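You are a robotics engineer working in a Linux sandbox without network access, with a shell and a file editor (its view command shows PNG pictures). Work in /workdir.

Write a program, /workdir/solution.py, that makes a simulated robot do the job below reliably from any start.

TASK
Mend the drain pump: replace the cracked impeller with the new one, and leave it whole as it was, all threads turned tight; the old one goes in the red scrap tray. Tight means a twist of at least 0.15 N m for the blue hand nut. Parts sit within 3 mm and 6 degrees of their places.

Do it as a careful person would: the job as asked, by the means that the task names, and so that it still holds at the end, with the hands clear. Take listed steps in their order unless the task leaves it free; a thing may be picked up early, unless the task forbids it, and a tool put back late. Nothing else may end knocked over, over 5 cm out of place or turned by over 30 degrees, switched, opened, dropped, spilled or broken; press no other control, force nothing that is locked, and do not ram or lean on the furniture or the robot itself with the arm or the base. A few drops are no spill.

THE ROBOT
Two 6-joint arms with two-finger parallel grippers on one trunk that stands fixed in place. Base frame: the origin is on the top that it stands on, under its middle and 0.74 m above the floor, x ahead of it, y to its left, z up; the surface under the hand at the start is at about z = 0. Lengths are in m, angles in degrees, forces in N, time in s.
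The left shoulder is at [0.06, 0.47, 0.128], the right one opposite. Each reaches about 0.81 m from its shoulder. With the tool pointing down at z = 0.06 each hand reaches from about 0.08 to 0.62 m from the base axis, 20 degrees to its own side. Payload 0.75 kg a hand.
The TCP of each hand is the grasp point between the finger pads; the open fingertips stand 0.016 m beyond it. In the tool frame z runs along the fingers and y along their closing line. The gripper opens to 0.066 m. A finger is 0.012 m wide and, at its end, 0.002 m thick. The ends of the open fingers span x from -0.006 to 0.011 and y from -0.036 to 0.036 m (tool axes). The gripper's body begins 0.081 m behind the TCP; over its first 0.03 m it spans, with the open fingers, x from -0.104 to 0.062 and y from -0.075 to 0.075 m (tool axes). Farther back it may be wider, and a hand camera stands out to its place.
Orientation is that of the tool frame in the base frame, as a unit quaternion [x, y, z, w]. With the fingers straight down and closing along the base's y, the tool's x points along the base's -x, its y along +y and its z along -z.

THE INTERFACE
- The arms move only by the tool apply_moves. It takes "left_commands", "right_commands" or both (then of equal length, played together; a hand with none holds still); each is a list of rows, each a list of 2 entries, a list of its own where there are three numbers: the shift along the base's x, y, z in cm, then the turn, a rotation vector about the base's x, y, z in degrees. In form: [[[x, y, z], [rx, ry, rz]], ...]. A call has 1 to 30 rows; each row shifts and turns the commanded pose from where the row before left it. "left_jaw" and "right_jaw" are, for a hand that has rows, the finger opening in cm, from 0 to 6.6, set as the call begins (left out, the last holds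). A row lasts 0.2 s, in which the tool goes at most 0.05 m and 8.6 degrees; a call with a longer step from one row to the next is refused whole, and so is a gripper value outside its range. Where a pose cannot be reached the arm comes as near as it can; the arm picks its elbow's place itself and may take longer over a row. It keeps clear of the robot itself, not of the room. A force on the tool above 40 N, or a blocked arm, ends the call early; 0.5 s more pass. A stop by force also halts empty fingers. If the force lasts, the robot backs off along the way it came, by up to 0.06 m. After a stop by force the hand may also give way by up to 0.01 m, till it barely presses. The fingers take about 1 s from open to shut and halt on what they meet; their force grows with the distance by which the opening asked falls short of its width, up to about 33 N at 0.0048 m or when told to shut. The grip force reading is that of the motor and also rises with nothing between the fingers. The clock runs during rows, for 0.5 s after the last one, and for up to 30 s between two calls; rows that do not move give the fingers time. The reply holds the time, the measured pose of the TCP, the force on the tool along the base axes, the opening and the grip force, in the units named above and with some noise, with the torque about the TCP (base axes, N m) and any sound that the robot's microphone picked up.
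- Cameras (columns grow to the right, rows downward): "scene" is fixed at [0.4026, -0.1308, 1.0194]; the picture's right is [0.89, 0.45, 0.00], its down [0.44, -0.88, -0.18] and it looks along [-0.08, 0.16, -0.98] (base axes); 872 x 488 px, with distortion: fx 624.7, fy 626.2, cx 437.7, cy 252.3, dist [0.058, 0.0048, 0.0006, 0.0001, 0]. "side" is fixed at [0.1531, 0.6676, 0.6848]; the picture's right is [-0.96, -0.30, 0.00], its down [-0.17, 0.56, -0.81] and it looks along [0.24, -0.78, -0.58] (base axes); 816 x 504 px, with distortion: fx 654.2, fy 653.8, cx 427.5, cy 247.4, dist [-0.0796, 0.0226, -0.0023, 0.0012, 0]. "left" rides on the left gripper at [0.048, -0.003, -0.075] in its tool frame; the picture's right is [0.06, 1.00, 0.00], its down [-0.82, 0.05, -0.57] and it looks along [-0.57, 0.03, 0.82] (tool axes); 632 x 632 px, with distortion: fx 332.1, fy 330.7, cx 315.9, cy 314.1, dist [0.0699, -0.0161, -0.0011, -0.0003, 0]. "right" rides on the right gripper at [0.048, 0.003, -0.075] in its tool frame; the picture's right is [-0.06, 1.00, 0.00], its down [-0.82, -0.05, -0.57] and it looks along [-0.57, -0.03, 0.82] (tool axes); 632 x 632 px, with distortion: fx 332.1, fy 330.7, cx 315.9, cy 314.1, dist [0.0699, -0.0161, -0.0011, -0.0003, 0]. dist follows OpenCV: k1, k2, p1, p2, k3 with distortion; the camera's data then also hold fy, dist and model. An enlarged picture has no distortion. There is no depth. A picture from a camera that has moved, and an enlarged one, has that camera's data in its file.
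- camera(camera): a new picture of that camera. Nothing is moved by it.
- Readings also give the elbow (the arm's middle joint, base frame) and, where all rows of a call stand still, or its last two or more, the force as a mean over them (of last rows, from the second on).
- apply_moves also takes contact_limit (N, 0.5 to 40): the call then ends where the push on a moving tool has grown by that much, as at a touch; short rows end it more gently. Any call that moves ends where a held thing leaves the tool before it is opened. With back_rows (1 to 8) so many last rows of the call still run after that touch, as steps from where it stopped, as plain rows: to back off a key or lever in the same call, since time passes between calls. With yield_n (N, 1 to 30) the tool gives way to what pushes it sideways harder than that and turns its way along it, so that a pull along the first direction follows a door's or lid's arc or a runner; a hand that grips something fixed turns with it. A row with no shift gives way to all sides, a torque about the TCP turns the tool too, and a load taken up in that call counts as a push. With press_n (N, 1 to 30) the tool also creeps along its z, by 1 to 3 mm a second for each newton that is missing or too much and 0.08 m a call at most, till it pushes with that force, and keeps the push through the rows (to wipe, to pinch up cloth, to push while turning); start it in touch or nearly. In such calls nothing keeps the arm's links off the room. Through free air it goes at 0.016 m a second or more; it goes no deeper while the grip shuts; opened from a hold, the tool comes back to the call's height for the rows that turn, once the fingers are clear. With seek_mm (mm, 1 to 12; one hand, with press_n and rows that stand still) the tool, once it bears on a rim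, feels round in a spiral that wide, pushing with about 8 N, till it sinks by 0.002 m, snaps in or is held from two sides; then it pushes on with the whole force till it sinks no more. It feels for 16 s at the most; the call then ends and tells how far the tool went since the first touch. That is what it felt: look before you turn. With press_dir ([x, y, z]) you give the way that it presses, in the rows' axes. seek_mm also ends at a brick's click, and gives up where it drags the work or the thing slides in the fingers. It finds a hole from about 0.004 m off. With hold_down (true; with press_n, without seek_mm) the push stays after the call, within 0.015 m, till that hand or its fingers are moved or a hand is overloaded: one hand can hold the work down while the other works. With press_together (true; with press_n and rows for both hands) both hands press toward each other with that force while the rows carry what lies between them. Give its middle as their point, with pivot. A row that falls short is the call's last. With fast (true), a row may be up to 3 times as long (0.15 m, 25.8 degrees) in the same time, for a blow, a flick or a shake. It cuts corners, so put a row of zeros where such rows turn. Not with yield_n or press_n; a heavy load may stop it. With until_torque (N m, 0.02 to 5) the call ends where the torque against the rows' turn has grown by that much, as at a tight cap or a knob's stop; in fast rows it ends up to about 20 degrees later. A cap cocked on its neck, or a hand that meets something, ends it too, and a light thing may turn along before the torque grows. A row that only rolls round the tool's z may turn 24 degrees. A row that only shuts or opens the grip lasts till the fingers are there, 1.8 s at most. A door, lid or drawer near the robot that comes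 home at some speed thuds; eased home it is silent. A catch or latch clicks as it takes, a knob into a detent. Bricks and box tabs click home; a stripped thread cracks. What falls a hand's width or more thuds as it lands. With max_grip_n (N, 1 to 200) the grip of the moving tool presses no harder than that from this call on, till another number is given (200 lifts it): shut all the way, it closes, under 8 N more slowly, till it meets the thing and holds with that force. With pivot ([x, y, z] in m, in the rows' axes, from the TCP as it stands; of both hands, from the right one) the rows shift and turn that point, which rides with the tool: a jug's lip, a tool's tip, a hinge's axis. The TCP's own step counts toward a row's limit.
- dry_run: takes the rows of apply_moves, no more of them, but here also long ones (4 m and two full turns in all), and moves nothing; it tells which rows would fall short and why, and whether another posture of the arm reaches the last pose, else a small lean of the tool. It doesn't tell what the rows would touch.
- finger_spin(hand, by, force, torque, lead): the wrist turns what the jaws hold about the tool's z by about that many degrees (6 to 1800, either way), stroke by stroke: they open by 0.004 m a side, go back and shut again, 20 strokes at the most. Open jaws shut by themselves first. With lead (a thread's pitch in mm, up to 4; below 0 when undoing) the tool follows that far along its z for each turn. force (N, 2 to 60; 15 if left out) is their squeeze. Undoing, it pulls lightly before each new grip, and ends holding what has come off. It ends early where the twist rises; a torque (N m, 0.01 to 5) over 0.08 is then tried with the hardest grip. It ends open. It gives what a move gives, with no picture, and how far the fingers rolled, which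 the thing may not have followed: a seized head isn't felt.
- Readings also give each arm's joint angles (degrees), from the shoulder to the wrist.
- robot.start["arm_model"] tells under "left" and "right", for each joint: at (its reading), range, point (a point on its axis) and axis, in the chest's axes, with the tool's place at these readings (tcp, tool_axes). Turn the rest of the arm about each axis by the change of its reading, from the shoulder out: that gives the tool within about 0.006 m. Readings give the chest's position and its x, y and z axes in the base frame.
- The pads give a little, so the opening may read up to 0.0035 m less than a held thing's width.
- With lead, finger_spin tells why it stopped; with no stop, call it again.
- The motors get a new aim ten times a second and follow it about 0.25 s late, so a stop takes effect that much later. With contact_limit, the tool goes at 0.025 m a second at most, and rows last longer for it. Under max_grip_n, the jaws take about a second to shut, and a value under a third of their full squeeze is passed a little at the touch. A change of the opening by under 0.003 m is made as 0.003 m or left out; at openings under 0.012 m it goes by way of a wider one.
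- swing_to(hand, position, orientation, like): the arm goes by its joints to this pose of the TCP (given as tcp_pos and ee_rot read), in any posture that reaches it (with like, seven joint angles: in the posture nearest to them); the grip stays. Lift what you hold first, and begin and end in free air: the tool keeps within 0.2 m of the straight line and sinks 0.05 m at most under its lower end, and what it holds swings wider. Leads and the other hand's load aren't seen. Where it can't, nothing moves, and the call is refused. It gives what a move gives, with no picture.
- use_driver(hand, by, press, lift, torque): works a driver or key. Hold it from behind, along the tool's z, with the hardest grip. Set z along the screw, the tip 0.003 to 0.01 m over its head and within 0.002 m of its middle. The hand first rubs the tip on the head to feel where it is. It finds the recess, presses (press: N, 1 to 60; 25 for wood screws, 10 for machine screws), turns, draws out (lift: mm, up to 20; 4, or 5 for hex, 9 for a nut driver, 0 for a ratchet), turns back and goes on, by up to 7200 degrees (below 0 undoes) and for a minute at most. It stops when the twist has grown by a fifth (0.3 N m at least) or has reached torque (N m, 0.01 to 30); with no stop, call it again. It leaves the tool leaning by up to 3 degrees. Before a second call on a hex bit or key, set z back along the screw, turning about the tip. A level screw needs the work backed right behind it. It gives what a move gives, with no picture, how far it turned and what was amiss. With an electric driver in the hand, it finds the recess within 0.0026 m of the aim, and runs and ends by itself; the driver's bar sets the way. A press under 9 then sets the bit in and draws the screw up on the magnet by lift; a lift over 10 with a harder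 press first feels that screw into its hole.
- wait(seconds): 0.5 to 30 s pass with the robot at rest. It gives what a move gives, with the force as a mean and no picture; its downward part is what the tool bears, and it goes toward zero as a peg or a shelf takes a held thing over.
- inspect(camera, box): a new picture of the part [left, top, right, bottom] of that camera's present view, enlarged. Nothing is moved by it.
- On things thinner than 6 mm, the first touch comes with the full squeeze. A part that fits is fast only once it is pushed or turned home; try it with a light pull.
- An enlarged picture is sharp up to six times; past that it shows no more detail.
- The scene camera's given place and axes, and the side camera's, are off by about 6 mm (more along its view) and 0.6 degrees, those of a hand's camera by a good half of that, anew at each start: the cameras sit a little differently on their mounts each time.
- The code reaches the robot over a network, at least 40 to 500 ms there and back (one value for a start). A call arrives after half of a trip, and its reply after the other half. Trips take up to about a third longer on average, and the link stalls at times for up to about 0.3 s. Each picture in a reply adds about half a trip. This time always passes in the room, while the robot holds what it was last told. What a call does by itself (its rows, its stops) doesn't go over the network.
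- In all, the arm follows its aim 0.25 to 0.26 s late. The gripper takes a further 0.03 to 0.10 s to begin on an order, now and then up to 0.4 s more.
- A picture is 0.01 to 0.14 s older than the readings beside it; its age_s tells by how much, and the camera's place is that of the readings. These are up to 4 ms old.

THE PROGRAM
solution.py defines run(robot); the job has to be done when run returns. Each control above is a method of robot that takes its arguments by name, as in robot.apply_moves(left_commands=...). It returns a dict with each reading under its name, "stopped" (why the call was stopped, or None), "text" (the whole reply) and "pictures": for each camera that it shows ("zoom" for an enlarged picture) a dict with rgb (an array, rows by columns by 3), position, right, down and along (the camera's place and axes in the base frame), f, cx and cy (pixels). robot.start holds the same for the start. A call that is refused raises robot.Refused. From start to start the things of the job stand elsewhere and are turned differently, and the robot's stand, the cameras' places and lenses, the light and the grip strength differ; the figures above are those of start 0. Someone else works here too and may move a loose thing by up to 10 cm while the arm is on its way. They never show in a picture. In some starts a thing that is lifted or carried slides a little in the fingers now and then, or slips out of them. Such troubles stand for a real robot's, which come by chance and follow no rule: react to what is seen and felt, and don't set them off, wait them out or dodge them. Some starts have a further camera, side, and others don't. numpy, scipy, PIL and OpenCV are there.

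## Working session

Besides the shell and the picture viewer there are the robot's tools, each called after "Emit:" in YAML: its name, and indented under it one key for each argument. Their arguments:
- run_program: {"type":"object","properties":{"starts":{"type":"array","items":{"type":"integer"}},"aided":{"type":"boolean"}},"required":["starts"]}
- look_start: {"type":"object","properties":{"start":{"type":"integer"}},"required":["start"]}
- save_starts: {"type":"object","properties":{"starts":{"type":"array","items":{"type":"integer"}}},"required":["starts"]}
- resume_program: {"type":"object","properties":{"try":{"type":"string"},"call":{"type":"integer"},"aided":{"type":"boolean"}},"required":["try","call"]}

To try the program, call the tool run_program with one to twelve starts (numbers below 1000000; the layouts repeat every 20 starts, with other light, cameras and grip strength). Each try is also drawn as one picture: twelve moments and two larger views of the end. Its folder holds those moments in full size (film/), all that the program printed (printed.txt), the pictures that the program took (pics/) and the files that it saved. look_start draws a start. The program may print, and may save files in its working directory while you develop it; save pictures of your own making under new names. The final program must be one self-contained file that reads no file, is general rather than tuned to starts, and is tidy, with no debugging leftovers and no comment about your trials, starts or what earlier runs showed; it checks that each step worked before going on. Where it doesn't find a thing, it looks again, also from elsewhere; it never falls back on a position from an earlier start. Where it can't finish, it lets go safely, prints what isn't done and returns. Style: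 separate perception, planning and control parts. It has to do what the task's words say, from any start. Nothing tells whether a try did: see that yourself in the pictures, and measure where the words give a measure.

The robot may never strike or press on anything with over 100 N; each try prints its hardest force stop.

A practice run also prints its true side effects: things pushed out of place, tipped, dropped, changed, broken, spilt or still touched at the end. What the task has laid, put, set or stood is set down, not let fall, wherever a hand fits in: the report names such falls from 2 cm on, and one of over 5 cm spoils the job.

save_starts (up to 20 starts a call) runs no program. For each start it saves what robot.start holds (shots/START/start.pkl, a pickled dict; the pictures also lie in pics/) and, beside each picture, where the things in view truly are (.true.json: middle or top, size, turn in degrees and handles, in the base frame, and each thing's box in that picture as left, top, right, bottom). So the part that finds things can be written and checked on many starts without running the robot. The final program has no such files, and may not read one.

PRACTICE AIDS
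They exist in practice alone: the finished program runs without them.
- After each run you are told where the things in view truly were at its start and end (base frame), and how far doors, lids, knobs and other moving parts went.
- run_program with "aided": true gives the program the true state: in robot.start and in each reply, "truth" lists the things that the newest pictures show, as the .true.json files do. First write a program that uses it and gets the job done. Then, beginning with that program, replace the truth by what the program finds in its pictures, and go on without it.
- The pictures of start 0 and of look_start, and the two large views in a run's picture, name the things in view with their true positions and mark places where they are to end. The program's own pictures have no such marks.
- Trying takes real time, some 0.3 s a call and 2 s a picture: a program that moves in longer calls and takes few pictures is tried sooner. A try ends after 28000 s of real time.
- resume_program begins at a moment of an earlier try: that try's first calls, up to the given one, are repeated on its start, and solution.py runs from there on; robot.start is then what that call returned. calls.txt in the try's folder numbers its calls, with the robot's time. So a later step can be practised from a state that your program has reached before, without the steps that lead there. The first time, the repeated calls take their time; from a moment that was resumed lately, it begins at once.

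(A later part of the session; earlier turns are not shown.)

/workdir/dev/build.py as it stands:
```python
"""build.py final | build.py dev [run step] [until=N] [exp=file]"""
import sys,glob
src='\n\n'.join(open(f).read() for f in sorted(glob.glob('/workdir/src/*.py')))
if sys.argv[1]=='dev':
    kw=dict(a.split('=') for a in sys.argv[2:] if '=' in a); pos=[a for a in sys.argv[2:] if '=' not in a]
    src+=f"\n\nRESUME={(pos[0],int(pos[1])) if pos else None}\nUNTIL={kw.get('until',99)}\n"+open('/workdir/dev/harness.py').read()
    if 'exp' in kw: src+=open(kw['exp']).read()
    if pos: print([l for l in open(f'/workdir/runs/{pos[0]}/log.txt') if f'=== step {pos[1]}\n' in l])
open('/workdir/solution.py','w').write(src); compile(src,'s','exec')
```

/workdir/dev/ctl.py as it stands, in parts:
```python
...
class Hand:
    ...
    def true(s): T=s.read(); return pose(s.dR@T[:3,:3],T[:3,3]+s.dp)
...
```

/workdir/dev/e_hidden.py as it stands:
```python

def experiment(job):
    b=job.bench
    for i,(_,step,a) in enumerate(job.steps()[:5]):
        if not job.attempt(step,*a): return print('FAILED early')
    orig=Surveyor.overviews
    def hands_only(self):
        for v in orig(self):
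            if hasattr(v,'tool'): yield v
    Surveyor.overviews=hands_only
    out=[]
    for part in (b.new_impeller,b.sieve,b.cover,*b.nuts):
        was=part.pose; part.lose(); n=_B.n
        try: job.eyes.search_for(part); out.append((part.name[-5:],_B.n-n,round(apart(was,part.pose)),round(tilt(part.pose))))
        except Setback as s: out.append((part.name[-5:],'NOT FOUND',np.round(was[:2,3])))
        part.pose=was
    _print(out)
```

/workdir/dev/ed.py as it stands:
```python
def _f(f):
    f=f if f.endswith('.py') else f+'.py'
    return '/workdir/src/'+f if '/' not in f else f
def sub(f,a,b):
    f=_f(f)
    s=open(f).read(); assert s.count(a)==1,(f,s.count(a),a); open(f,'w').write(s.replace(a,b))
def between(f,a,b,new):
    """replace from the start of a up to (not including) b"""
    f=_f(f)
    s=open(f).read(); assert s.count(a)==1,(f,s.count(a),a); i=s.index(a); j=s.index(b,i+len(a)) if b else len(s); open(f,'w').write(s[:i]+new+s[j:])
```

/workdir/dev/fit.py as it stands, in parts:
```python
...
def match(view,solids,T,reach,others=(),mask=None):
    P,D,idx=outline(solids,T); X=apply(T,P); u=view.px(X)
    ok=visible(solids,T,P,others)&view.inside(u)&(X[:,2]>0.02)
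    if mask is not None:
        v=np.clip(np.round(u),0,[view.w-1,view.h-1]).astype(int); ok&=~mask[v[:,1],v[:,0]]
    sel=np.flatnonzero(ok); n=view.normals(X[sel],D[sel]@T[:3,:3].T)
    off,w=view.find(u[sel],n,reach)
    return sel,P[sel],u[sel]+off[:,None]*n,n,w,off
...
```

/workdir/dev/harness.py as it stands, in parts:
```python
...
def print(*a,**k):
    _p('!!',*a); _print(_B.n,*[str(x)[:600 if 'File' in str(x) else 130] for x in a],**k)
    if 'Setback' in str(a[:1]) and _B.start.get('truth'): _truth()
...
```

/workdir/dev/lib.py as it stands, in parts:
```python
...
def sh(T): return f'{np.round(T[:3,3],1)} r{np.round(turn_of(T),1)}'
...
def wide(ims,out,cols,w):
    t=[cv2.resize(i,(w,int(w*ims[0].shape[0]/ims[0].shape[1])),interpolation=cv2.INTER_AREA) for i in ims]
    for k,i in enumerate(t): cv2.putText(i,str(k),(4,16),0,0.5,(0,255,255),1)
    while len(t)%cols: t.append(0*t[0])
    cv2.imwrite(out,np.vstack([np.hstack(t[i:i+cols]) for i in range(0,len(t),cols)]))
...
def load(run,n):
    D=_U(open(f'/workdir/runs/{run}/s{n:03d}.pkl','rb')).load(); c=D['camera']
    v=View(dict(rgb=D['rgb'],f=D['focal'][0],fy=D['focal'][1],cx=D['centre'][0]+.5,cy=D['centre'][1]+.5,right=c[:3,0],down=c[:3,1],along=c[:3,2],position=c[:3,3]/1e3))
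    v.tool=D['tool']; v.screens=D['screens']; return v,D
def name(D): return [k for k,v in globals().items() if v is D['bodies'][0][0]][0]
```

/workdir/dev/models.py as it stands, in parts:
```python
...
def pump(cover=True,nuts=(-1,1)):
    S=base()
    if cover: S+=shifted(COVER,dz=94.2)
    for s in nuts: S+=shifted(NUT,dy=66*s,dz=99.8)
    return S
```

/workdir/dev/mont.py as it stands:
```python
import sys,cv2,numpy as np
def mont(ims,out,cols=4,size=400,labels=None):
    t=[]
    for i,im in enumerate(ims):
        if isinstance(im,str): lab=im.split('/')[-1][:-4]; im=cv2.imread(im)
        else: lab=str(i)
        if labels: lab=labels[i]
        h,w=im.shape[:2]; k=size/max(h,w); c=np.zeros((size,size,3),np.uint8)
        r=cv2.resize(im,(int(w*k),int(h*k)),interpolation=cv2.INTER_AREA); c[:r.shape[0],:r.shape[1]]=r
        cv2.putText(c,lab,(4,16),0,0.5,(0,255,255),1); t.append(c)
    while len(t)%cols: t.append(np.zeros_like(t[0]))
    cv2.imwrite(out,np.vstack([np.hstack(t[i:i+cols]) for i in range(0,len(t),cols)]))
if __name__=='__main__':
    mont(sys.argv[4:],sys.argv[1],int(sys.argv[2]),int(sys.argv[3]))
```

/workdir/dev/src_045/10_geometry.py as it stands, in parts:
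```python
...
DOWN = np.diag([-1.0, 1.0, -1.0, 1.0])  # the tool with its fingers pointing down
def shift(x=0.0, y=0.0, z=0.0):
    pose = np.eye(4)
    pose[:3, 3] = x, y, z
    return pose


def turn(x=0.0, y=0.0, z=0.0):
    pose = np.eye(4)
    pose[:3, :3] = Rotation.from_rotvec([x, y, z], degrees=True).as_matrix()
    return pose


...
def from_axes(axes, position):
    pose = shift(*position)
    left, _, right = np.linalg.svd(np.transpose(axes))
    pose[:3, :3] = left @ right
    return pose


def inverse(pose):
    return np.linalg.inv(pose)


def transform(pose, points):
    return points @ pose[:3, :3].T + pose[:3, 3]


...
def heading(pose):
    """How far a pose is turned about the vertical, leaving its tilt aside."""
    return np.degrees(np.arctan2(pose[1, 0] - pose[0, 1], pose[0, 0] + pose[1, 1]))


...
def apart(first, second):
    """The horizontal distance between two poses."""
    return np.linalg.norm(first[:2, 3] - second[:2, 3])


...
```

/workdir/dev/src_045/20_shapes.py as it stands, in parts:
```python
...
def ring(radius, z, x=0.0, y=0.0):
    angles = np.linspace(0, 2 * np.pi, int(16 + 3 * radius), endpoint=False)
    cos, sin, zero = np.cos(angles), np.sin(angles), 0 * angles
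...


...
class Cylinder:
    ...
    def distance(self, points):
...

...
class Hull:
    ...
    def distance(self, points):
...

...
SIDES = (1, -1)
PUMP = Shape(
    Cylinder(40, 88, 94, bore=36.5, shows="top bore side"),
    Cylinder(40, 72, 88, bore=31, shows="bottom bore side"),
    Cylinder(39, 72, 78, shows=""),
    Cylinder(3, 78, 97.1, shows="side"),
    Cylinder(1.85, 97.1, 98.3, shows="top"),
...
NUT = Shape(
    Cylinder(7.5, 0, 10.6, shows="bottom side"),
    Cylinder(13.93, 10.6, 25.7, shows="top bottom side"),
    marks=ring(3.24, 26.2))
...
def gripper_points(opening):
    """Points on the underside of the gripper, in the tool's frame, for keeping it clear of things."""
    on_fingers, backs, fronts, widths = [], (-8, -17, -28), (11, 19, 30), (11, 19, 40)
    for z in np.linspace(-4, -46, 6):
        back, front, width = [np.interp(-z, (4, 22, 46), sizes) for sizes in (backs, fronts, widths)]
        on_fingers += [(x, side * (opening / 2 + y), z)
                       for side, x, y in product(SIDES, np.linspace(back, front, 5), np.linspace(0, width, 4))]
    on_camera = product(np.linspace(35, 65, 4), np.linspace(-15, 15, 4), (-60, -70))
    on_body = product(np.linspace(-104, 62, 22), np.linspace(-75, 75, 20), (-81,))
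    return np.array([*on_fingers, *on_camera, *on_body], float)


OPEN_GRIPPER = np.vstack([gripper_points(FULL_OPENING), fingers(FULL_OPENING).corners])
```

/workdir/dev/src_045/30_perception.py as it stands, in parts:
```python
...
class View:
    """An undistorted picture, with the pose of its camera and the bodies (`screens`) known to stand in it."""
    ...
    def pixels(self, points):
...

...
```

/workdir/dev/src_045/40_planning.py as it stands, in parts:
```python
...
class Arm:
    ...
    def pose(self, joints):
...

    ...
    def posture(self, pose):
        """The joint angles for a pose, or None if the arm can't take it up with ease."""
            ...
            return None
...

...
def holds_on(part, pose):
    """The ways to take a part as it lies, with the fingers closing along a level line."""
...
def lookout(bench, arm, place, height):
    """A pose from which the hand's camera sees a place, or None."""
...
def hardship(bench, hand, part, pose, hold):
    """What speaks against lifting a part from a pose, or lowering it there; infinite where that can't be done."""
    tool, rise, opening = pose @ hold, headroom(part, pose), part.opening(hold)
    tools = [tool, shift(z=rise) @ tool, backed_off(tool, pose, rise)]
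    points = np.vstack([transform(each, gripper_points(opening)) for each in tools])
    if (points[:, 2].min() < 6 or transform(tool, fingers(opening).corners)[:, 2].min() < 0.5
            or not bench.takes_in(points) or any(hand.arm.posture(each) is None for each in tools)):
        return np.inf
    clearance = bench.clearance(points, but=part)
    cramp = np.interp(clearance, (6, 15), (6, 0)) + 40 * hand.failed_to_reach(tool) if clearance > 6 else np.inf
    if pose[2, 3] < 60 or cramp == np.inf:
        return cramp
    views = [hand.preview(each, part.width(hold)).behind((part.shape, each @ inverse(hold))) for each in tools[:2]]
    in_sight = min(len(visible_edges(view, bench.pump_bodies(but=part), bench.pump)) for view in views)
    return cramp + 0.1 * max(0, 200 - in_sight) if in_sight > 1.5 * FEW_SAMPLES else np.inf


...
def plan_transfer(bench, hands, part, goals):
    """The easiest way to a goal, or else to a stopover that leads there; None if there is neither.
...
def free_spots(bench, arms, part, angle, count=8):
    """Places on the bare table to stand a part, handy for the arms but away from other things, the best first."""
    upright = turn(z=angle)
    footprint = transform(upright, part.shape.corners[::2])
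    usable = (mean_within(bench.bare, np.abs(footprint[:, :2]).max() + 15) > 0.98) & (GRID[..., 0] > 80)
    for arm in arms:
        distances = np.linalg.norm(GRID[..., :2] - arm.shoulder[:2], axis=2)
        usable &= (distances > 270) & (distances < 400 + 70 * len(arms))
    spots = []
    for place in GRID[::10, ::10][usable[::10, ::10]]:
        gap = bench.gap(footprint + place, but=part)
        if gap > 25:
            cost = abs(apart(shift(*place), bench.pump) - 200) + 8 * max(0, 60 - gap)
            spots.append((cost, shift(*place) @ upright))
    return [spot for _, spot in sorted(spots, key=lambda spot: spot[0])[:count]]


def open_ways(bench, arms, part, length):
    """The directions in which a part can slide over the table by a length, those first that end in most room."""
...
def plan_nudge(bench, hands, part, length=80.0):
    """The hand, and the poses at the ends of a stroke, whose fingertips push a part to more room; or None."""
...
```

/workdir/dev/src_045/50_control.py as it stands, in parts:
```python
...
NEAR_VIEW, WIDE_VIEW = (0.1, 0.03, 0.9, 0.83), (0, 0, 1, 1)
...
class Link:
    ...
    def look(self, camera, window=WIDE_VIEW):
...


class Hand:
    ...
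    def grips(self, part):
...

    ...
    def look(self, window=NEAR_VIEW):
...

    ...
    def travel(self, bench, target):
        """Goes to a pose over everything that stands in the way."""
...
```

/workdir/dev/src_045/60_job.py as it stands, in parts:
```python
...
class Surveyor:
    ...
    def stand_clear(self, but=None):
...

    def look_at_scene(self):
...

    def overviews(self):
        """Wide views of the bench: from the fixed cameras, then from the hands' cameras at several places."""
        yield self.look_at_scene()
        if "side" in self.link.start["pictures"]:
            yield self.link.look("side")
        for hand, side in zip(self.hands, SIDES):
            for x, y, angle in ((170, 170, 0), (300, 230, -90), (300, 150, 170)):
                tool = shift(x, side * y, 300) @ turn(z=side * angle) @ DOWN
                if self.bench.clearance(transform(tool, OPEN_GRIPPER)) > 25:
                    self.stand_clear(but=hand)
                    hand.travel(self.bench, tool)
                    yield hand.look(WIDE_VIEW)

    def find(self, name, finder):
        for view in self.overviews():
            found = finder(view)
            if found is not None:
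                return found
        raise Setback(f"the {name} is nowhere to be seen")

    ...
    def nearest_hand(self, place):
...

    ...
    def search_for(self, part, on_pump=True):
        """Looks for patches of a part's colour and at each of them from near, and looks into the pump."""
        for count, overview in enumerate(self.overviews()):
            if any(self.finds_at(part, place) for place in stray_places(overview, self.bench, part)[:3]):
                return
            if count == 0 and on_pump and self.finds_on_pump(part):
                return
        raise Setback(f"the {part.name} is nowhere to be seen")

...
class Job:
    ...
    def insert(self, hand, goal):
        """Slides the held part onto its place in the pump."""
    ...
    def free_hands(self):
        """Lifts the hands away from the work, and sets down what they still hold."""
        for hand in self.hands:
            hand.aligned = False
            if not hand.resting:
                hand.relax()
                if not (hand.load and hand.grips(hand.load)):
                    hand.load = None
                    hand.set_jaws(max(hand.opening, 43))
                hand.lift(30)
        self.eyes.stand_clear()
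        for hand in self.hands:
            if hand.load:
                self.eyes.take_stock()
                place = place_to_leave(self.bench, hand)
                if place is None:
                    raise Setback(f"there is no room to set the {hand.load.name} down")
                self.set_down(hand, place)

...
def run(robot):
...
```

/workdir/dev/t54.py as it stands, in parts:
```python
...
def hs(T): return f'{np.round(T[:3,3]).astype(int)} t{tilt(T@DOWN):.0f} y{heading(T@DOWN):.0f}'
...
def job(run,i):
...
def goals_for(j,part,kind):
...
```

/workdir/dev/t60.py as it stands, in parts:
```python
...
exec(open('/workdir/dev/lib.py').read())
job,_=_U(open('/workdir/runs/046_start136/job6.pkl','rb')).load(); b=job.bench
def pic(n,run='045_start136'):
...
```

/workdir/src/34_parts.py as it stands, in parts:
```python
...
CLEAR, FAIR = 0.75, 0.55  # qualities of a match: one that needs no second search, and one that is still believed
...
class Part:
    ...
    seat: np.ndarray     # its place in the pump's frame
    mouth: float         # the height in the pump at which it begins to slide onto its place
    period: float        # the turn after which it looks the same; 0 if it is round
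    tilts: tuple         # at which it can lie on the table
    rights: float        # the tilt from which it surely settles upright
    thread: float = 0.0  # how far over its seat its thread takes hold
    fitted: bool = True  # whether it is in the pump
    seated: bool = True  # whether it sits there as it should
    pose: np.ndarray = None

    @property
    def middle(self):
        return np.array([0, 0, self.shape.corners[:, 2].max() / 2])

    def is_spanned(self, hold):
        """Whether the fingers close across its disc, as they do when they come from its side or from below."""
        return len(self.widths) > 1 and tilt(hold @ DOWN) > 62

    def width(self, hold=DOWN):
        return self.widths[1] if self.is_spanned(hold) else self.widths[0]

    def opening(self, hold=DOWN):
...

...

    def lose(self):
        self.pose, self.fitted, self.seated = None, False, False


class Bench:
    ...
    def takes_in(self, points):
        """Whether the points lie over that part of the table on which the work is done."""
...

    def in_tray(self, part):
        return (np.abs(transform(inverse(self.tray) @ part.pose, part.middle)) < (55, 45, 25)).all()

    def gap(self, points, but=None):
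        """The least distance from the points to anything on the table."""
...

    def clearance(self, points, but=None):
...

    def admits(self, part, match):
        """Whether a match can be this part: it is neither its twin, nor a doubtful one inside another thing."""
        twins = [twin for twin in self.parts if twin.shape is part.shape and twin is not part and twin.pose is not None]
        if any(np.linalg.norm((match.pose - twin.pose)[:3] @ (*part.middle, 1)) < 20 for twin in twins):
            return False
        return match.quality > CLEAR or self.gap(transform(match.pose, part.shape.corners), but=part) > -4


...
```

```bash
cd /workdir; tail -22 runs/047_start63/log.txt | cut -c1-170; cat dev/see.py | head -20
```

```text
 326  504.0     search#75 NUT 1 q=0.59 n=133 d [  0.3   1.2 -13.3] [ 0.1  3.3 -0.4] at [393.2 257.2   5.6]
 326  504.0     search#76 NUT 1 q=0.69 n=142 d [-2.8  2.3 14.5] [-2.6  0.4  0.4] at [403.2 258.3  35.7]
 326  504.0     search#77 NUT 1 q=0.67 n=142 d [-2.8  2.2  4.3] [-2.3  0.2 -0. ] at [403.2 258.2  35.5]
 326  504.0 > search_for hand nut
 328  511.3   travel left [289.9 469.9 300. ] lean[0. 0.] yaw0 miss [ 0.9  1.  -2.5] bias [-0.1 -0.6 -0.5 -0.   0.1 -0. ]
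 332  516.2   travel left [170. 170. 300.] lean[0. 0.] yaw0 miss [-1.6  0.1  2.5] bias [ 0.2 -0.9 -0.1  0.1 -0.2  0. ]
 333  516.2   > finds_at hand nut
 333  516.2     > make_ready left w=48.8
 333  516.2     > look_from_near left w=48.8
 335  519.8       travel left [224. 140. 150.] lean[0. 0.] yaw0 miss [ 0.5  0.7 -1.9] bias [-0.1 -0.9 -0.2  0.1 -0.3 -0. ]
 336  519.8     search#78 NUT 1 q=0.00 n=0 d [0. 0. 0.] [0. 0. 0.] at [242. 140.  -5.]
 336  519.8     search#79 NUT 1 q=0.36 n=122 d [17.8 21.4 11.6] [ 0.2  2.4 -0.1] at [259.8 161.4  16.6]
 336  519.8     search#80 NUT 1 q=0.88 n=24 d [ 29.2 -35.7   6.1] [-5.   1.1 91.1] at [258.1 104.3  15.1]
 336  519.8     search#81 NUT 1 q=0.59 n=81 d [18.2  1.4 -2.3] [ -0.9  -1.  -82.7] at [247.1 141.4  16.7]
 336  519.8     search#82 NUT 1 q=0.00 n=0 d [0. 0. 0.] [0. 0. 0.] at [242.  140.   21.2]
 336  519.8     search#83 NUT 1 q=0.00 n=0 d [0. 0. 0.] [0. 0. 0.] at [242.  140.   31.2]
 336  519.8     search#84 NUT 1 q=0.76 n=28 d [ 7.1 21.7 -2.6] [ 1.7 -1.7 -3.6] at [251.1  87.7  -7.6]
 336  519.8     search#85 NUT 1 q=0.47 n=51 d [19.9 -8.6 12.1] [ 0.5 -0.7  0. ] at [263.9  57.4  17.1]
 336  519.8     search#86 NUT 1 q=0.83 n=30 d [33.  25.9  7.5] [   5.9    1.9 -145. ] at [263.9  91.9  16.5]
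 336  519.8     search#87 NUT 1 q=0.77 n=41 d [31.6 26.4  0.7] [   4.3    4.1 -142.3] at [262.5  92.4  19.6]
 336  519.8     search#88 NUT 1 q=0.00 n=0 d [0. 0. 0.] [0. 0. 0.] at [244.   66.   21.2]
 336  519.8     search#89 NUT 1 q=0.68 n=44 d [ 4.3 22.   2.4] [ 5.9 -2.6 -7.4] at [248.3  88.   33.6]
"""see.py run cols size n n n ..."""
from lib import *
run=sys.argv[1]; out=[]; lab=[]
for n in sys.argv[4:]:
    r=run
    if ':' in n: r,n=n.split(':')
    v,D=load(r,int(n)); out.append(overlay(v,D['bodies'],D['match'].pose)); lab.append(f"{n} q{D['match'].quality:.2f}")
mont(out,'/workdir/v/m.png',int(sys.argv[2]),int(sys.argv[3]),lab)
```

```bash
cd /workdir; python3 dev/see.py 047_start63 2 480 81 87; python3 - <<'E'
import sys; sys.path.insert(0,'dev')
from lib import *
for n in (81,87,89):
    v,D=load('047_start63',n); m=D['match']; pts=transform(m.pose,NUT.corners)
    print(n,m.quality,m.samples,[round(s.distance(transform(inverse(p),pts)),1) for s,p in v.screens[1:]],pts[:,2].min())
E
```

```text
81 0.5852549076080322 81 [np.float64(230.0), np.float64(267.3), np.float64(502.4), np.float64(218.5), np.float64(-9.7), np.float64(166.8), np.float64(173.6), np.float64(197.5), np.float64(118.4), np.float64(47.1), np.float64(30.7)] 2.95700089930528
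87 0.7719728350639343 41 [np.float64(217.9), np.float64(308.7), np.float64(460.7), np.float64(210.7), np.float64(-10.9), np.float64(123.9), np.float64(201.2), np.float64(241.5), np.float64(141.4), np.float64(45.4), np.float64(34.7)] 3.8713050370390967
89 0.6761330962181091 44 [np.float64(218.9), np.float64(302.3), np.float64(468.4), np.float64(211.6), np.float64(-7.6), np.float64(132.2), np.float64(198.9), np.float64(235.5), np.float64(138.4), np.float64(43.6), np.float64(35.0)] 6.489637730481462
```

View /workdir/v/m.png

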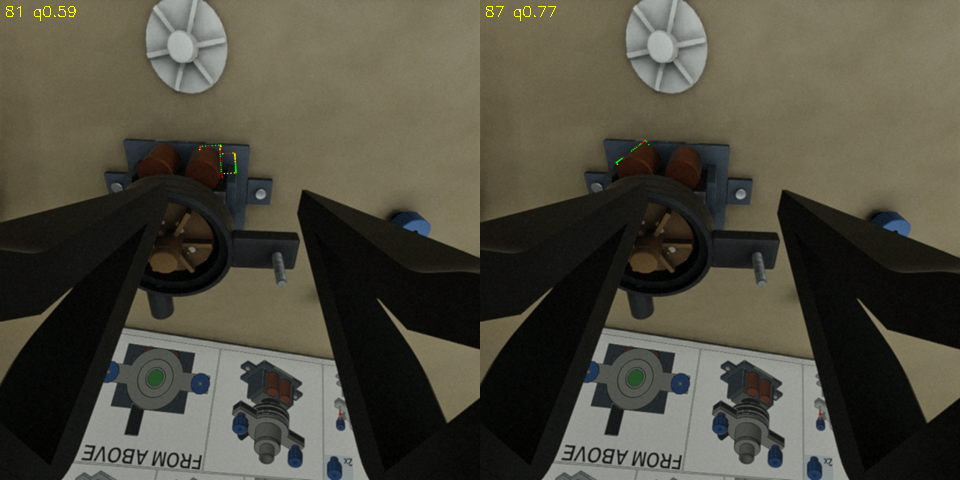

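```bash
cd /workdir; cat dev/t54.py; cat dev/t58.py; ls runs/*/job6.pkl | tr '\n' ' ' | sed 's/runs\///g; s/\/job6.pkl//g'
```

```text
import sys,time; sys.path.insert(0,'/workdir/dev')
from lib import *
import lib
from multiprocessing import Pool
def hs(T): return f'{np.round(T[:3,3]).astype(int)} t{tilt(T@DOWN):.0f} y{heading(T@DOWN):.0f}'
_fv=None
def job(run,i):
    global _fv
    j=lib._U(open(f'/workdir/runs/{run}/job{i}.pkl','rb')).load()[0]
    if _fv is None:
        for n in range(8,30):
            v,D=load('027_start40',n)
            if v.rgb.shape[0]==v.rgb.shape[1] and v.focal[0]/v.size[0]>0.6: _fv=v; break
    B=Bench([h.arm.shoulder for h in j.hands]); j.bench.fixtures=B.fixtures
    for p,q in zip(j.bench.parts,B.parts): p.rights=q.rights; p.widths=q.widths; p.tilts=q.tilts
    for h in j.hands:
        if not hasattr(h,'first_view'): h.first_view=_fv; h.adrift=False
        h.unreached=[]
    return j
def goals_for(j,part,kind):
    b=j.bench
    if kind=='off':
        spots={h.arm:free_spots(b,[h.arm],part,heading(part.pose)) for h in j.hands}; return lambda arm,hold:spots[arm]
    if kind=='scrap':
        floor=b.tray@shift(z=TRAY_FLOOR); return lambda arm,hold:[floor@w for w in WAYS]
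    seat=b.pump@shift(z=part.thread)@part.seat; g=[seat@turn(z=a) for a in range(0,360,15 if part.thread else part.period or 360)]
    return lambda arm,hold:g if tilt(hold@DOWN)<FIRM_LEAN else []
def show(p,part): return None if p is None else f'{p.hand.side[0]} {hs(part.pose@p.hold)}>{hs(p.goal@p.hold)}'+(f' STOP tilt{tilt(p.goal):.0f}' if p.is_stopover else '')
def one(run):
    out=[run]
    for i,(k,kind) in {1:(0,'off'),2:(1,'off'),3:(2,'off'),4:(3,'off'),5:(4,'scrap'),6:(5,'on'),7:(3,'on'),8:(2,'on'),9:(0,'on'),10:(1,'on')}.items():
        try: j=job(run,i)
        except Exception as e: continue
        part=j.bench.parts[k]
        if part.pose is None: continue
        t=time.process_time(); p=plan_transfer(j.bench,j.hands,part,goals_for(j,part,kind))
        dt=time.process_time()-t
        if p is not None and tilt(p.hold@DOWN)>25 or p is None or p.is_stopover or dt>3: out.append(f'  {i} {show(p,part)} {dt:.1f}s')
    return '\n'.join(out)
if __name__=='__main__':
    runs=sorted(os.path.basename(r) for r in glob.glob('/workdir/runs/03[01]_*'))
    with Pool(2) as P:
        for o in P.map(one,runs): print(o)
import sys; sys.path.insert(0,'/workdir/dev')
from t54 import *
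CASES=[(9,0,"on"),(8,2,"on"),(7,3,"on"),(5,4,"scrap"),(6,5,"on")]
def trial(seed):
    rng=np.random.default_rng(seed); run=rng.choice(['030_start42','030_start54','030_start57','030_start58','030_start63','030_start65','030_start69','030_start75','030_start76','030_start79'])
    i,k,kind=CASES[seed%5]; j=job(run,i); b=j.bench; part=b.parts[k]; part.lose()
    ang=part.tilts[1]
    while True:
        r,a=rng.uniform(60,260),rng.uniform(0,6.28); pose=shift(b.pump[0,3]+r*np.cos(a),b.pump[1,3]+r*np.sin(a))@turn(z=rng.uniform(0,360))@part.on_table(turn(y=ang))
        pts=transform(pose,part.shape.corners)
        if pose[0,3]>40 and min(s.distance(transform(inverse(p),pts)) for s,p in b.bodies())>3 and not (np.abs(transform(inverse(b.tray),pose[:3,3]))[:2]<70).all(): break
    part.pose=pose; out=[]; t=time.process_time(); gap=min(s.distance(transform(inverse(p),pts)) for s,p in b.bodies(part))
    for _ in range(6):
        p=plan_transfer(b,j.hands,part,goals_for(j,part,kind))
        if p is None:
            n=plan_nudge(b,j.hands,part)
            if n is not None:
                w=unit((n[2]-n[1])[:3,3]); part.pose=shift(*w*80)@part.pose; out.append(f'nudge{n[0].side[0]}{np.degrees(np.arctan2(w[1],w[0])):.0f}/{tilt(n[1]@DOWN):.0f}'); continue
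            why={}
            for h in j.hands:
                for hold in holds_on(part,part.pose):
                    if tilt(hold@DOWN)>105 and ang<180: continue
                    T=part.pose@hold; P=transform(T,gripper_points(part.opening(hold)))
                    w='tab' if P[:,2].min()<6 or transform(T,fingers(part.opening(hold)).corners)[:,2].min()<1.5 else 'obst' if b.clearance(P,part)<6 else 'far' if h.arm.stretch(T)>h.arm.reach else 'post' if h.arm.posture(T) is None else 'ok' if hardship(b,h,part,part.pose,hold)<99 else 'lift'
                    why[h.side[0]+w]=why.get(h.side[0]+w,0)+1
            out.append('NONE '+' '.join(f'{k}{v}' for k,v in sorted(why.items()) if 'tab' not in k)); break
        out.append(f'{p.hand.side[0]}{tilt(part.pose@p.hold@DOWN):.0f}>{tilt(p.goal@p.hold@DOWN):.0f}'+(f'@{tilt(p.goal):.0f}' if p.is_stopover else ''))
        if not p.is_stopover: break
        part.pose=p.goal if tilt(p.goal)>60 else shift(*p.goal[:2,3])@turn(z=heading(p.goal))
    return f'{part.name[:8]:8} {ang:3d} {seed:3d} {run[-2:]} {np.round(pose[:2,3]).astype(int)} gap{gap:.0f} {" ".join(out)} {time.process_time()-t:.0f}s'
if __name__=='__main__':
    with Pool(2) as P: print('\n'.join(sorted(P.map(trial,range(int(sys.argv[1]),int(sys.argv[2])),1))))
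017_start5 018_start5 025_start0 025_start1 025_start10 025_start3 025_start4 025_start5 025_start9 026_start20 026_start22 026_start23 026_start26 026_start27 026_start28 026_start31 026_start34 026_start35 026_start38 026_start39 027_start40 027_start41 027_start42 027_start44 027_start46 027_start47 027_start48 027_start50 027_start52 027_start54 027_start57 027_start58 030_start42 030_start52 030_start54 030_start57 030_start58 030_start63 030_start65 030_start69 030_start75 030_start76 030_start79 031_start73 031_start81 031_start84 031_start86 031_start88 031_start91 031_start94 031_start98 034_start100 034_start101 034_start102 034_start103 034_start104 034_start105 034_start106 034_start107 034_start108 034_start109 034_start110 034_start111 036_start52 036_start73 036_start84 036_start91 036_start94 036_start98 037_start52 037_start73 037_start82 037_start84 037_start86 037_start88 037_start91 037_start94 037_start97 037_start98 046_start136 
```

```bash
cd /workdir; cat > dev/t62.py <<'E'
import sys; sys.path.insert(0,'/workdir/dev')
from t54 import *
RUNS=[f'034_start{k}' for k in range(100,112)]+['030_start52','031_start73','031_start94','030_start75','030_start76','030_start57','031_start98','030_start79']
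N=int(sys.argv[1]) if len(sys.argv)>1 else 0
def trial(run):
    rng=np.random.default_rng(1); j=job(run,1); b=j.bench; out=[run[-3:].strip('t'),str(np.round(b.pump[:2,3]).astype(int))]
    for p in b.parts: p.last_place=None
    for part in (*b.nuts,b.cover,b.sieve):
        p=plan_transfer(b,j.hands,part,goals_for(j,part,'off'))
        if p is None: return ' '.join(out)+' NO PARKING '+part.name
        part.lose(); part.pose=p.goal; out.append(f'{p.hand.side[0]}{np.round(p.goal[:2,3]).astype(int)}g{b.gap(transform(p.goal,part.shape.corners),part):.0f}'+'S'*p.is_stopover)
    o=b.old_impeller; o.lose(); o.pose=b.tray@shift(z=3); bad=[]; stop=0
    for part in (b.new_impeller,b.sieve,b.cover,*b.nuts):
        was=part.pose
        for _ in range(N):
            while True:
                a=rng.uniform(0,6.283); part.pose=shift(*rng.uniform(70,100)*np.array([np.cos(a),np.sin(a)]))@was@turn(z=rng.uniform(-30,30))
                if b.gap(transform(part.pose,part.shape.corners),part)>10 and part.pose[0,3]>20: break
            p=plan_transfer(b,j.hands,part,goals_for(j,part,'on'))
            unseen=not b.takes_in(transform(part.pose,ring(40,0)[:,:3]))
            if p is None or unseen: bad.append(f'{part.name[-5:]}{np.round(part.pose[:2,3]).astype(int)}'+('U' if unseen else 'n' if plan_nudge(b,j.hands,part) else '!'))
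            else: stop+=p.is_stopover
        part.pose=b.pump@part.seat; part.fitted=True
    return ' '.join(out)+(f' | stop{stop} '+' '.join(bad) if N else '')
if __name__=='__main__':
    with Pool(2) as P: print('\n'.join(P.map(trial,RUNS,1)))
E
time timeout 570 python3 dev/t62.py 8
```

```text
100 [333  54] l[260 240]g93 r[180 -80]g97 l[140 100]g91 l[400 240]g80 | stop3 
101 [328  47] l[140 120]g133 r[140 -20]g63 l[240 240]g63 l[380 240]g65 | stop0 
102 [279  52] l[100 140]g117 r[ 340 -140]g72 l[420 200]g72 l[220 240]g81 | stop0 
103 [277 102] l[400 260]g92 l[300 300]g80 l[340 460]g72 l[100 200]g45 | stop2 cover[343 553]U cover[293 532]U
104 [331  50] l[180 180]g97 r[160 -60]g61 l[320 260]g59 l[140  60]g72 | stop0 eller[428  40]! eller[462  42]! eller[432  33]!
105 [278  97] l[360 280]g91 l[100 180]g125 l[480 400]g69 l[260 280]g51 | stop0 
106 [328  -1] l[240 180]g88 r[ 240 -180]g85 r[ 120 -120]g61 r[ 300 -320]g58 | stop0 
107 [271  89] l[380 260]g85 l[100 200]g117 l[280 300]g54 l[100  80]g57 | stop0 
108 [226 101] l[280 300]g101 l[320 380]g62 r[120 -60]g45 l[340 480]g53 | stop0 sieve[329 549]U sieve[359 567]U sieve[343 573]U sieve[382 550]U sieve[410 535]U sieve[293 552]U
109 [277  93] l[100 180]g124 l[340 280]g95 l[140  20]g57 l[420 360]g64 | stop0 
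110 [283 107] l[340 300]g100 l[100 180]g129 l[140  20]g62 l[440 260]g58 | stop0 
111 [278 100] l[360 280]g87 l[120  20]g63 l[460 340]g63 l[260 280]g51 | stop0 
52 [284 107] l[340 300]g100 l[420 260]g60 l[420 420]g65 l[120 200]g48 | stop1 
73 [276 111] l[340 300]g82 l[100 200]g124 l[120  40]g55 l[460 320]g68 | stop0 
94 [184 105] l[280 280]g73 l[320 360]g60 l[320  80]g40 l[400 440]g64 | stop0 
75 [334  54] l[260 240]g93 r[160 -40]g120 l[160 160]g74 l[400 240]g79 | stop0 
76 [280  45] l[180 220]g84 r[ 200 -140]g62 l[100 100]g60 l[320 240]g82 | stop0 
57 [231  99] l[280 300]g107 l[100 200]g76 l[380 360]g63 l[520 380]g66 | stop1 
98 [328  98] l[140 160]g134 l[320 300]g109 l[440 260]g60 l[140  40]g71 | stop0 
79 [284  99] l[100 180]g131 l[100  60]g69 l[180 220]g36 l[300 340]g45 | stop0 eller[367 159]! eller[365 167]!
real	4m13.900s
user	7m32.150s
sys	0m1.358s
```

```bash
cd /workdir; cat > dev/t63.py <<'E'
import sys; sys.path.insert(0,'/workdir/dev')
from t54 import *
for run,xy in (('034_start104',(428,40)),('034_start104',(462,42)),('030_start79',(367,159))):
    j=job(run,6); b=j.bench; part=b.new_impeller; print(run,'was',np.round(part.pose[:2,3]),'pump',np.round(b.pump[:2,3]),'leaflet',sh(b.leaflet[1]),np.ptp(b.leaflet[0].corners[:,1]))
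    part.pose=shift(*xy); why={}; R=[]
    for h in j.hands:
        for hold in holds_on(part,part.pose):
            T=part.pose@hold; P=transform(T,gripper_points(part.opening(hold))); P=np.vstack([P,P+(0,0,45)])
            gp=PUMP.distance(transform(inverse(b.pump),P)); gl=b.leaflet[0].distance(transform(inverse(b.leaflet[1]),P))
            ok=h.arm.posture(T) is not None and h.arm.posture(shift(z=45)@T) is not None
            if ok and P[:,2].min()>6: R.append((round(min(gp,gl),1),h.side,round(gp),round(gl),hs(T)))
    for r in sorted(R)[::-1][:4]: print('  ',r)
    print('   ways',[round(heading(w)) for w in open_ways(b,[h.arm for h in j.hands],part,80)])
E
python3 dev/t63.py; ls shots | tr '\n' ' '; python3 - <<'E'
import json,glob
for k in (4,19):
    for f in glob.glob(f'/workdir/shots/{k}/**/*scene*.true.json',recursive=True):
        d=json.load(open(f)); d=d if isinstance(d,list) else d.get('things',d)
        print(k,[t for t in d if 'leaf' in str(t)][:1])
E
```

```text
034_start104 was [406. -34.] pump [331.  50.] leaflet [517.  81.   0.] r[0. 0. 3.] 472.57307060436307
   (np.float64(2.2), 'left', 2, 3, '[429  44  29] t32 y-105')
   (np.float64(1.5), 'left', 1, 41, '[428  40  27] t0 y-165')
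   (np.float64(0.6), 'left', 6, 1, '[430  42  29] t16 y-135')
   (np.float64(0.1), 'right', 0, 5, '[429  35  29] t40 y105')
   ways [90, -90, 60, -60]
034_start104 was [406. -34.] pump [331.  50.] leaflet [517.  81.   0.] r[0. 0. 3.] 472.57307060436307
   (np.float64(3.7), 'left', 4, 13, '[461  45  26] t24 y105')
   (np.float64(3.7), 'left', 4, 4, '[462  43  28] t8 y-90')
   (np.float64(3.5), 'left', 4, 4, '[462  43  27] t8 y105')
   (np.float64(3.3), 'right', 3, 13, '[461  39  26] t24 y-105')
   ways [120, 90, -120, -90]
030_start79 was [305. 232.] pump [284.  99.] leaflet [429. 194.   0.] r[ 0.   0.  11.3] 470.0809445809224
   (np.float64(4.9), 'left', 5, 5, '[367 160  28] t8 y-90')
   (np.float64(3.3), 'left', 3, 6, '[368 159  28] t8 y180')
   (np.float64(2.2), 'left', 2, 11, '[368 159  28] t8 y-165')
   (np.float64(1.8), 'left', 2, 13, '[367 159  27] t0 y-150')
   ways [120, 90, -90]
0 1 10 11 12 13 14 15 16 17 18 19 2 3 4 5 6 7 8 9 4 [{'name': 'leaflet', 'centre': [0.604, 0.085, 0.133], 'size': [0.42, 0.193, 0.265], 'yaw': -87.0, 'tilt': 0, 'foot_top_z': [0.0, 0.265], 'box': [287, -3, 562, 149]}]
19 [{'name': 'leaflet', 'centre': [0.513, 0.214, 0.133], 'size': [0.42, 0.193, 0.265], 'yaw': -78.0, 'tilt': 0, 'foot_top_z': [0.0, 0.265], 'box': [-28, -9, 361, 298]}]
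```

```bash
cd /workdir; cat > dev/t64.py <<'E'
import sys; sys.path.insert(0,'/workdir/dev')
from lib import *
ims=[]
for k,cam,side in ((0,'scene','right'),(0,'side','left'),(0,'scene','left'),(16,'scene','left'),(4,'scene','left'),(9,'scene','right')):
    S=pickle.load(open(f'/workdir/shots/{k}/start.pkl','rb')); P=S['pictures'][cam]
    K=np.array([[P['f'],0,P['cx']],[0,P.get('fy',P['f']),P['cy']],[0,0,1]]); P=dict(P); P['rgb']=cv2.undistort(np.asarray(P['rgb'],np.uint8),K,np.array(P['dist'],float))
    v=View(P); T=from_axes(Rotation.from_quat(S[side+'_ee_rot']).as_matrix().T,1000*np.array(S[side+'_tcp_pos']))
    f=3; im=cv2.resize((255*(v.rgb[...,::-1]/255)**0.55).astype(np.uint8),None,fx=f,fy=f,interpolation=cv2.INTER_CUBIC)
    for z,c in ((-81,(0,255,0)),(-111,(0,255,255))):
        q=v.pixels(transform(T,np.array([[-104,-75,z],[62,-75,z],[62,75,z],[-104,75,z]],float)))*f
        cv2.polylines(im,[q.astype(np.int32)],True,c,1)
    c=(v.pixels(transform(T,np.array([[-15,0,-70.]])))[0]*f).astype(int); r=330
    im=cv2.copyMakeBorder(im,r*2,r*2,r*2,r*2,0); ims.append(im[c[1]+r:c[1]+3*r,c[0]+r:c[0]+3*r])
wide([i for i in ims if i.shape[:2]==(660,660)],'/workdir/v/m.png',3,440)
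E
python3 dev/t64.py
```

```text
(no output)
```

View /workdir/v/m.png

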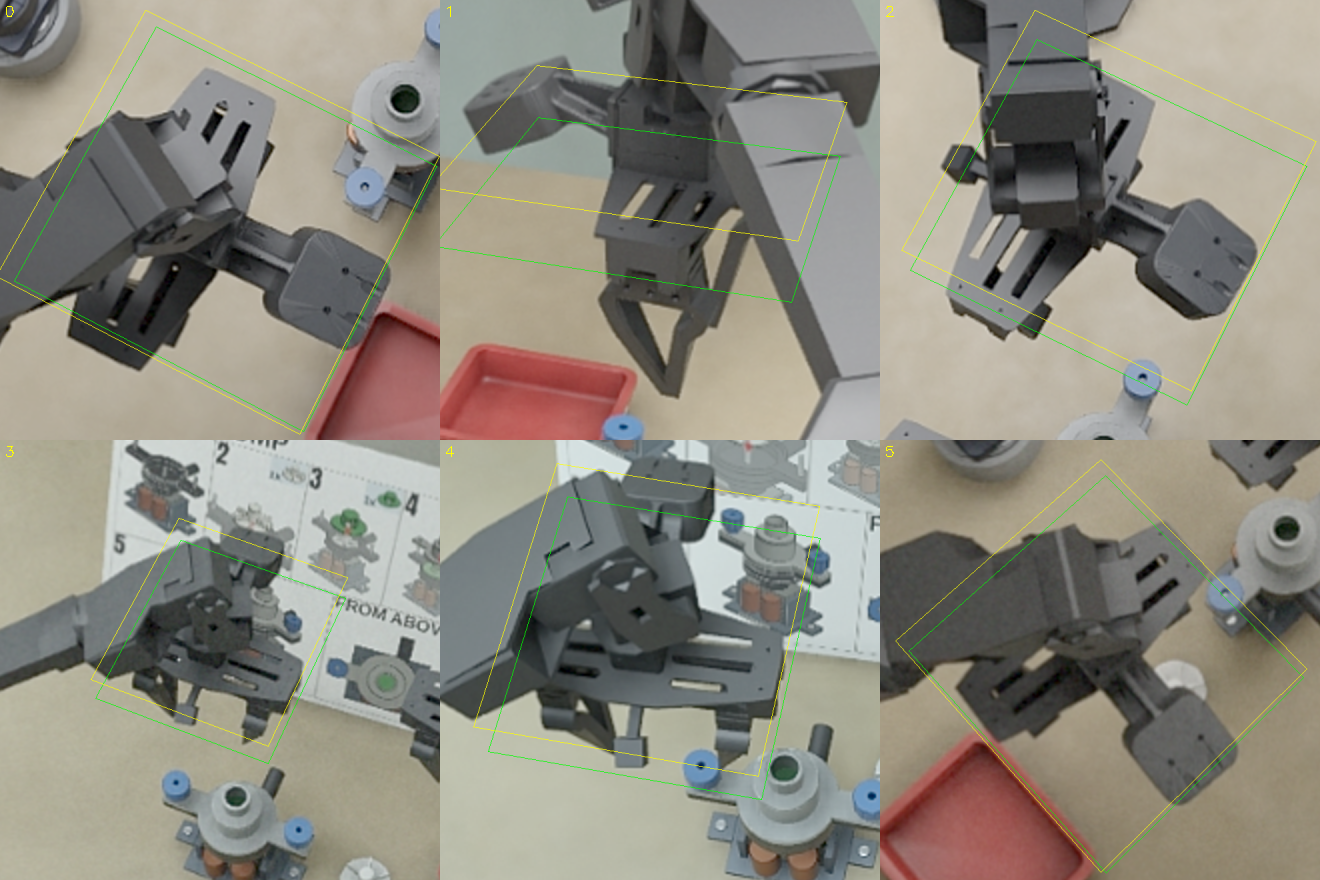

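```bash
cd /workdir/dev; python3 - <<'E'
from ed import *
sub('20_shapes','''    on_body = product(np.linspace(-104, 62, 22), np.linspace(-75, 75, 20), (-81,))
''','''    on_body = [(x, y, -81) for x, y in product(np.linspace(-104, 62, 22), np.linspace(-75, 75, 20))
               if abs(x) < 45 or abs(y) < 40]  # a cross: the fingers' rail and the cameras' mounts
''')
sub('34_parts','''        """Whether a match can be this part: it is neither its twin, nor a doubtful one inside another thing."""
''','''        """Whether a match can be this part. It mustn't be its twin, and needs more support inside another thing."""
''')
sub('34_parts','''        return match.quality > CLEAR or self.gap(transform(match.pose, part.shape.corners), but=part) > -4
''','''        return match.support > (15 if self.gap(transform(match.pose, part.shape.corners), but=part) > -4 else 30)
''')
sub('34_parts','''    pose: np.ndarray = None

    @property
    def middle''','''    pose: np.ndarray = None
    lost_at: np.ndarray = None

    @property
    def middle''')
sub('34_parts','''    def lose(self):
        self.pose, self.fitted''','''    def lose(self):
        if self.pose is not None:
            self.lost_at = self.pose
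        self.pose, self.fitted''')
sub('40_planning','''        if gap > 25:
            cost = abs''','''        if gap > 25 and bench.takes_in(ring(160, 0)[:, :3] + place):
            cost = abs''')
sub('40_planning','''"""Places on the bare table to stand a part, handy for the arms but away from other things, the best first."""''','''"""Places on the bare table to stand a part, handy for the arms and with room all round, the best first."""''')
between('60_job','''    def overviews(self):''','''    def find(self''','''    def overviews(self, near=None):
        """Wide views of the bench: from the fixed cameras, then from the hands, first of all over the given place."""
        yield self.look_at_scene()
        if "side" in self.link.start["pictures"]:
            yield self.link.look("side")
        stands = [(hand, shift(x, side * y, 300) @ turn(z=side * angle) @ DOWN) for hand, side in zip(self.hands, SIDES)
                  for x, y, angle in ((170, 170, 0), (300, 230, -90), (300, 150, 170))]
        if near is not None:
            hand = self.nearest_hand(near)
            stands.insert(0, (hand, lookout(self.bench, hand.arm, near, 260)))
        for hand, tool in stands:
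            if tool is not None and self.bench.clearance(transform(tool, OPEN_GRIPPER)) > 25:
                self.stand_clear(but=hand)
                hand.travel(self.bench, tool)
                yield hand.look(WIDE_VIEW)

''')
sub('60_job','enumerate(self.overviews()):','enumerate(self.overviews(near=part.lost_at)):')
sub('60_job','''                if not (hand.load and hand.grips(hand.load)):
                    hand.load = None
                    hand.set_jaws''','''                if hand.load and not hand.grips(hand.load):
                    hand.load.lost_at, hand.load = hand.pose @ hand.held, None
                if not hand.load:
                    hand.set_jaws''')
E
cd ..; grep -n "nearest_hand" src/*; grep -n "def placed\|def levelled" -A4 src/10*; sed -i 's/for p in b.parts: p.last_place=None/pass/' dev/t62.py; time timeout 570 python3 dev/t62.py 8
```

```text
src/60_job.py:31:            hand = self.nearest_hand(near)
src/60_job.py:54:    def nearest_hand(self, place):
src/60_job.py:75:        hand = self.nearest_hand(from_afar)
src/60_job.py:158:        hand = self.nearest_hand(place)
src/60_job.py:167:        pump, hand = self.bench.pump, self.nearest_hand(self.bench.pump)
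61:def placed(pose, position):
62-    """The same orientation at another position."""
63-    return shift(*(position - pose[:3, 3])) @ pose
64-
65-
--
84:def levelled(pose):
85-    return shift(*pose[:3, 3]) @ turn(z=heading(pose))
86-
87-
88-def about(point, rotation):
100 [333  54] l[260 240]g93 r[180 -80]g97 l[140 100]g91 l[400 240]g80 | stop3 
101 [328  47] l[380 240]g100 r[140 -20]g63 l[200 200]g68 l[100  80]g53 | stop0 
102 [279  52] l[100 140]g117 r[ 340 -140]g72 l[420 200]g72 l[220 240]g81 | stop0 
103 [277 102] l[400 260]g92 l[300 300]g80 l[100 200]g38 l[380 380]g64 | stop0 
104 [331  50] l[180 180]g97 r[160 -60]g61 l[320 260]g59 l[140  60]g72 | stop0 eller[462  42]!
105 [278  97] l[360 280]g91 l[100 180]g125 l[480 400]g69 l[260 280]g51 | stop0 
106 [328  -1] l[340 200]g108 r[ 240 -180]g85 r[ 120 -120]g61 r[ 300 -320]g58 | stop0 
107 [271  89] l[400 240]g77 l[320 280]g62 l[100 200]g85 l[120  20]g56 | stop0 
108 [226 101] l[280 300]g101 l[320 380]g62 r[120 -60]g45 l[100 200]g28 | stop0 
109 [277  93] l[100 180]g124 l[340 280]g95 l[140  20]g57 l[420 220]g51 | stop0 
110 [283 107] l[340 300]g100 l[100 180]g129 l[140  20]g62 l[440 260]g58 | stop0 
111 [278 100] l[300 300]g107 l[400 260]g79 l[500 340]g71 l[360 400]g67 | stop0 
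52 [284 107] l[340 300]g100 l[420 260]g60 l[420 400]g48 l[120 200]g48 | stop0 
73 [276 111] l[340 300]g82 l[100 200]g124 l[120  40]g55 l[460 320]g68 | stop0 
94 [184 105] l[280 280]g73 l[300 180]g63 l[340 400]g29 l[340 100]g32 | stop1 
75 [334  54] l[260 240]g93 r[160 -40]g120 l[160 160]g74 l[400 240]g79 | stop0 
76 [280  45] l[320 240]g102 r[ 140 -100]g89 l[120 160]g79 l[220 240]g51 | stop0 
57 [231  99] l[300 280]g81 l[100 200]g76 l[400 360]g59 l[100  80]g56 | stop0 
98 [328  98] l[140 160]g134 l[320 300]g109 l[440 260]g60 l[140  40]g71 | stop0 
79 [284  99] l[100 180]g131 l[100  40]g62 l[180 220]g36 l[300 340]g45 | stop0 
real	3m11.700s
user	5m52.919s
sys	0m1.012s
```

```bash
cd /workdir/dev; python3 - <<'E'
from ed import *
sub('40_planning','''        if gap > 25 and bench.takes_in(ring(160, 0)[:, :3] + place):
            cost = abs(apart(shift(*place), bench.pump) - 200) + 8 * max(0, 60 - gap)
''','''        if gap > 25:
            cost = abs(apart(shift(*place), bench.pump) - 200) + 8 * max(0, 60 - gap) + 400 * bench.is_outlying(place)
''')
sub('40_planning','''        return cramp
    views''','''        return cramp + 20 * bench.is_outlying(pose[:3, 3])
    views''')
sub('34_parts','''    def in_tray(self''','''    def is_outlying(self, point):
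        return not self.takes_in(point + ring(160, 0)[:, :3])

    def in_tray(self''')
E
cd ..; time python3 dev/t62.py 0;  time timeout 400 python3 dev/t54.py | grep -B1 "^  " | cut -c1-110 | head -40
```

```text
100 [333  54] l[260 240]g93 r[180 -80]g97 l[140 100]g91 l[400 240]g80
101 [328  47] l[380 240]g100 r[140 -20]g63 l[200 200]g68 l[100  80]g53
102 [279  52] l[100 140]g117 r[ 340 -140]g72 l[420 200]g72 l[220 240]g81
103 [277 102] l[400 260]g92 l[300 300]g80 l[100 200]g38 l[380 380]g64
104 [331  50] l[180 180]g97 r[160 -60]g61 l[320 260]g59 l[140  60]g72
105 [278  97] l[360 280]g91 l[100 180]g125 l[480 400]g69 l[260 280]g51
106 [328  -1] l[340 200]g108 r[ 240 -180]g85 r[ 120 -120]g61 r[ 300 -320]g58
107 [271  89] l[400 240]g77 l[320 280]g62 l[100 200]g85 l[120  20]g56
108 [226 101] l[280 300]g101 l[320 380]g62 r[120 -60]g45 l[100 200]g28
109 [277  93] l[100 180]g124 l[340 280]g95 l[140  20]g57 l[420 220]g51
110 [283 107] l[340 300]g100 l[100 180]g129 l[140  20]g62 l[440 260]g58
111 [278 100] l[300 300]g107 l[400 260]g79 l[500 340]g71 l[360 400]g67
52 [284 107] l[340 300]g100 l[420 260]g60 l[420 400]g48 l[120 200]g48
73 [276 111] l[340 300]g82 l[100 200]g124 l[120  40]g55 l[460 320]g68
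94 [184 105] l[280 280]g73 l[300 180]g63 l[340 400]g29 l[340 100]g32
75 [334  54] l[260 240]g93 r[160 -40]g120 l[160 160]g74 l[400 240]g79
76 [280  45] l[320 240]g102 r[ 140 -100]g89 l[120 160]g79 l[220 240]g51
57 [231  99] l[300 280]g81 l[100 200]g76 l[400 360]g59 l[100  80]g56
98 [328  98] l[140 160]g134 l[320 300]g109 l[440 260]g60 l[140  40]g71
79 [284  99] l[100 180]g131 l[100  40]g62 l[180 220]g36 l[300 340]g45
030_start54
  3 l [185 105 149] t0 y0>[340 440  55] t0 y0 7.7s
--
031_start84
  10 r [  48 -109   20] t41 y41>[146 -20  25] t38 y0 STOP tilt12 1.6s
031_start86
  9 r [547  -1  20] t37 y22>[138 -23  23] t35 y60 STOP tilt90 2.1s
real	0m22.076s
user	0m41.543s
sys	0m0.666s

real	0m51.007s
user	1m25.536s
sys	0m3.049s
```

```bash
cd /workdir; python3 dev/build.py dev exp=dev/e_hidden.py
```

```text
(no output)
```

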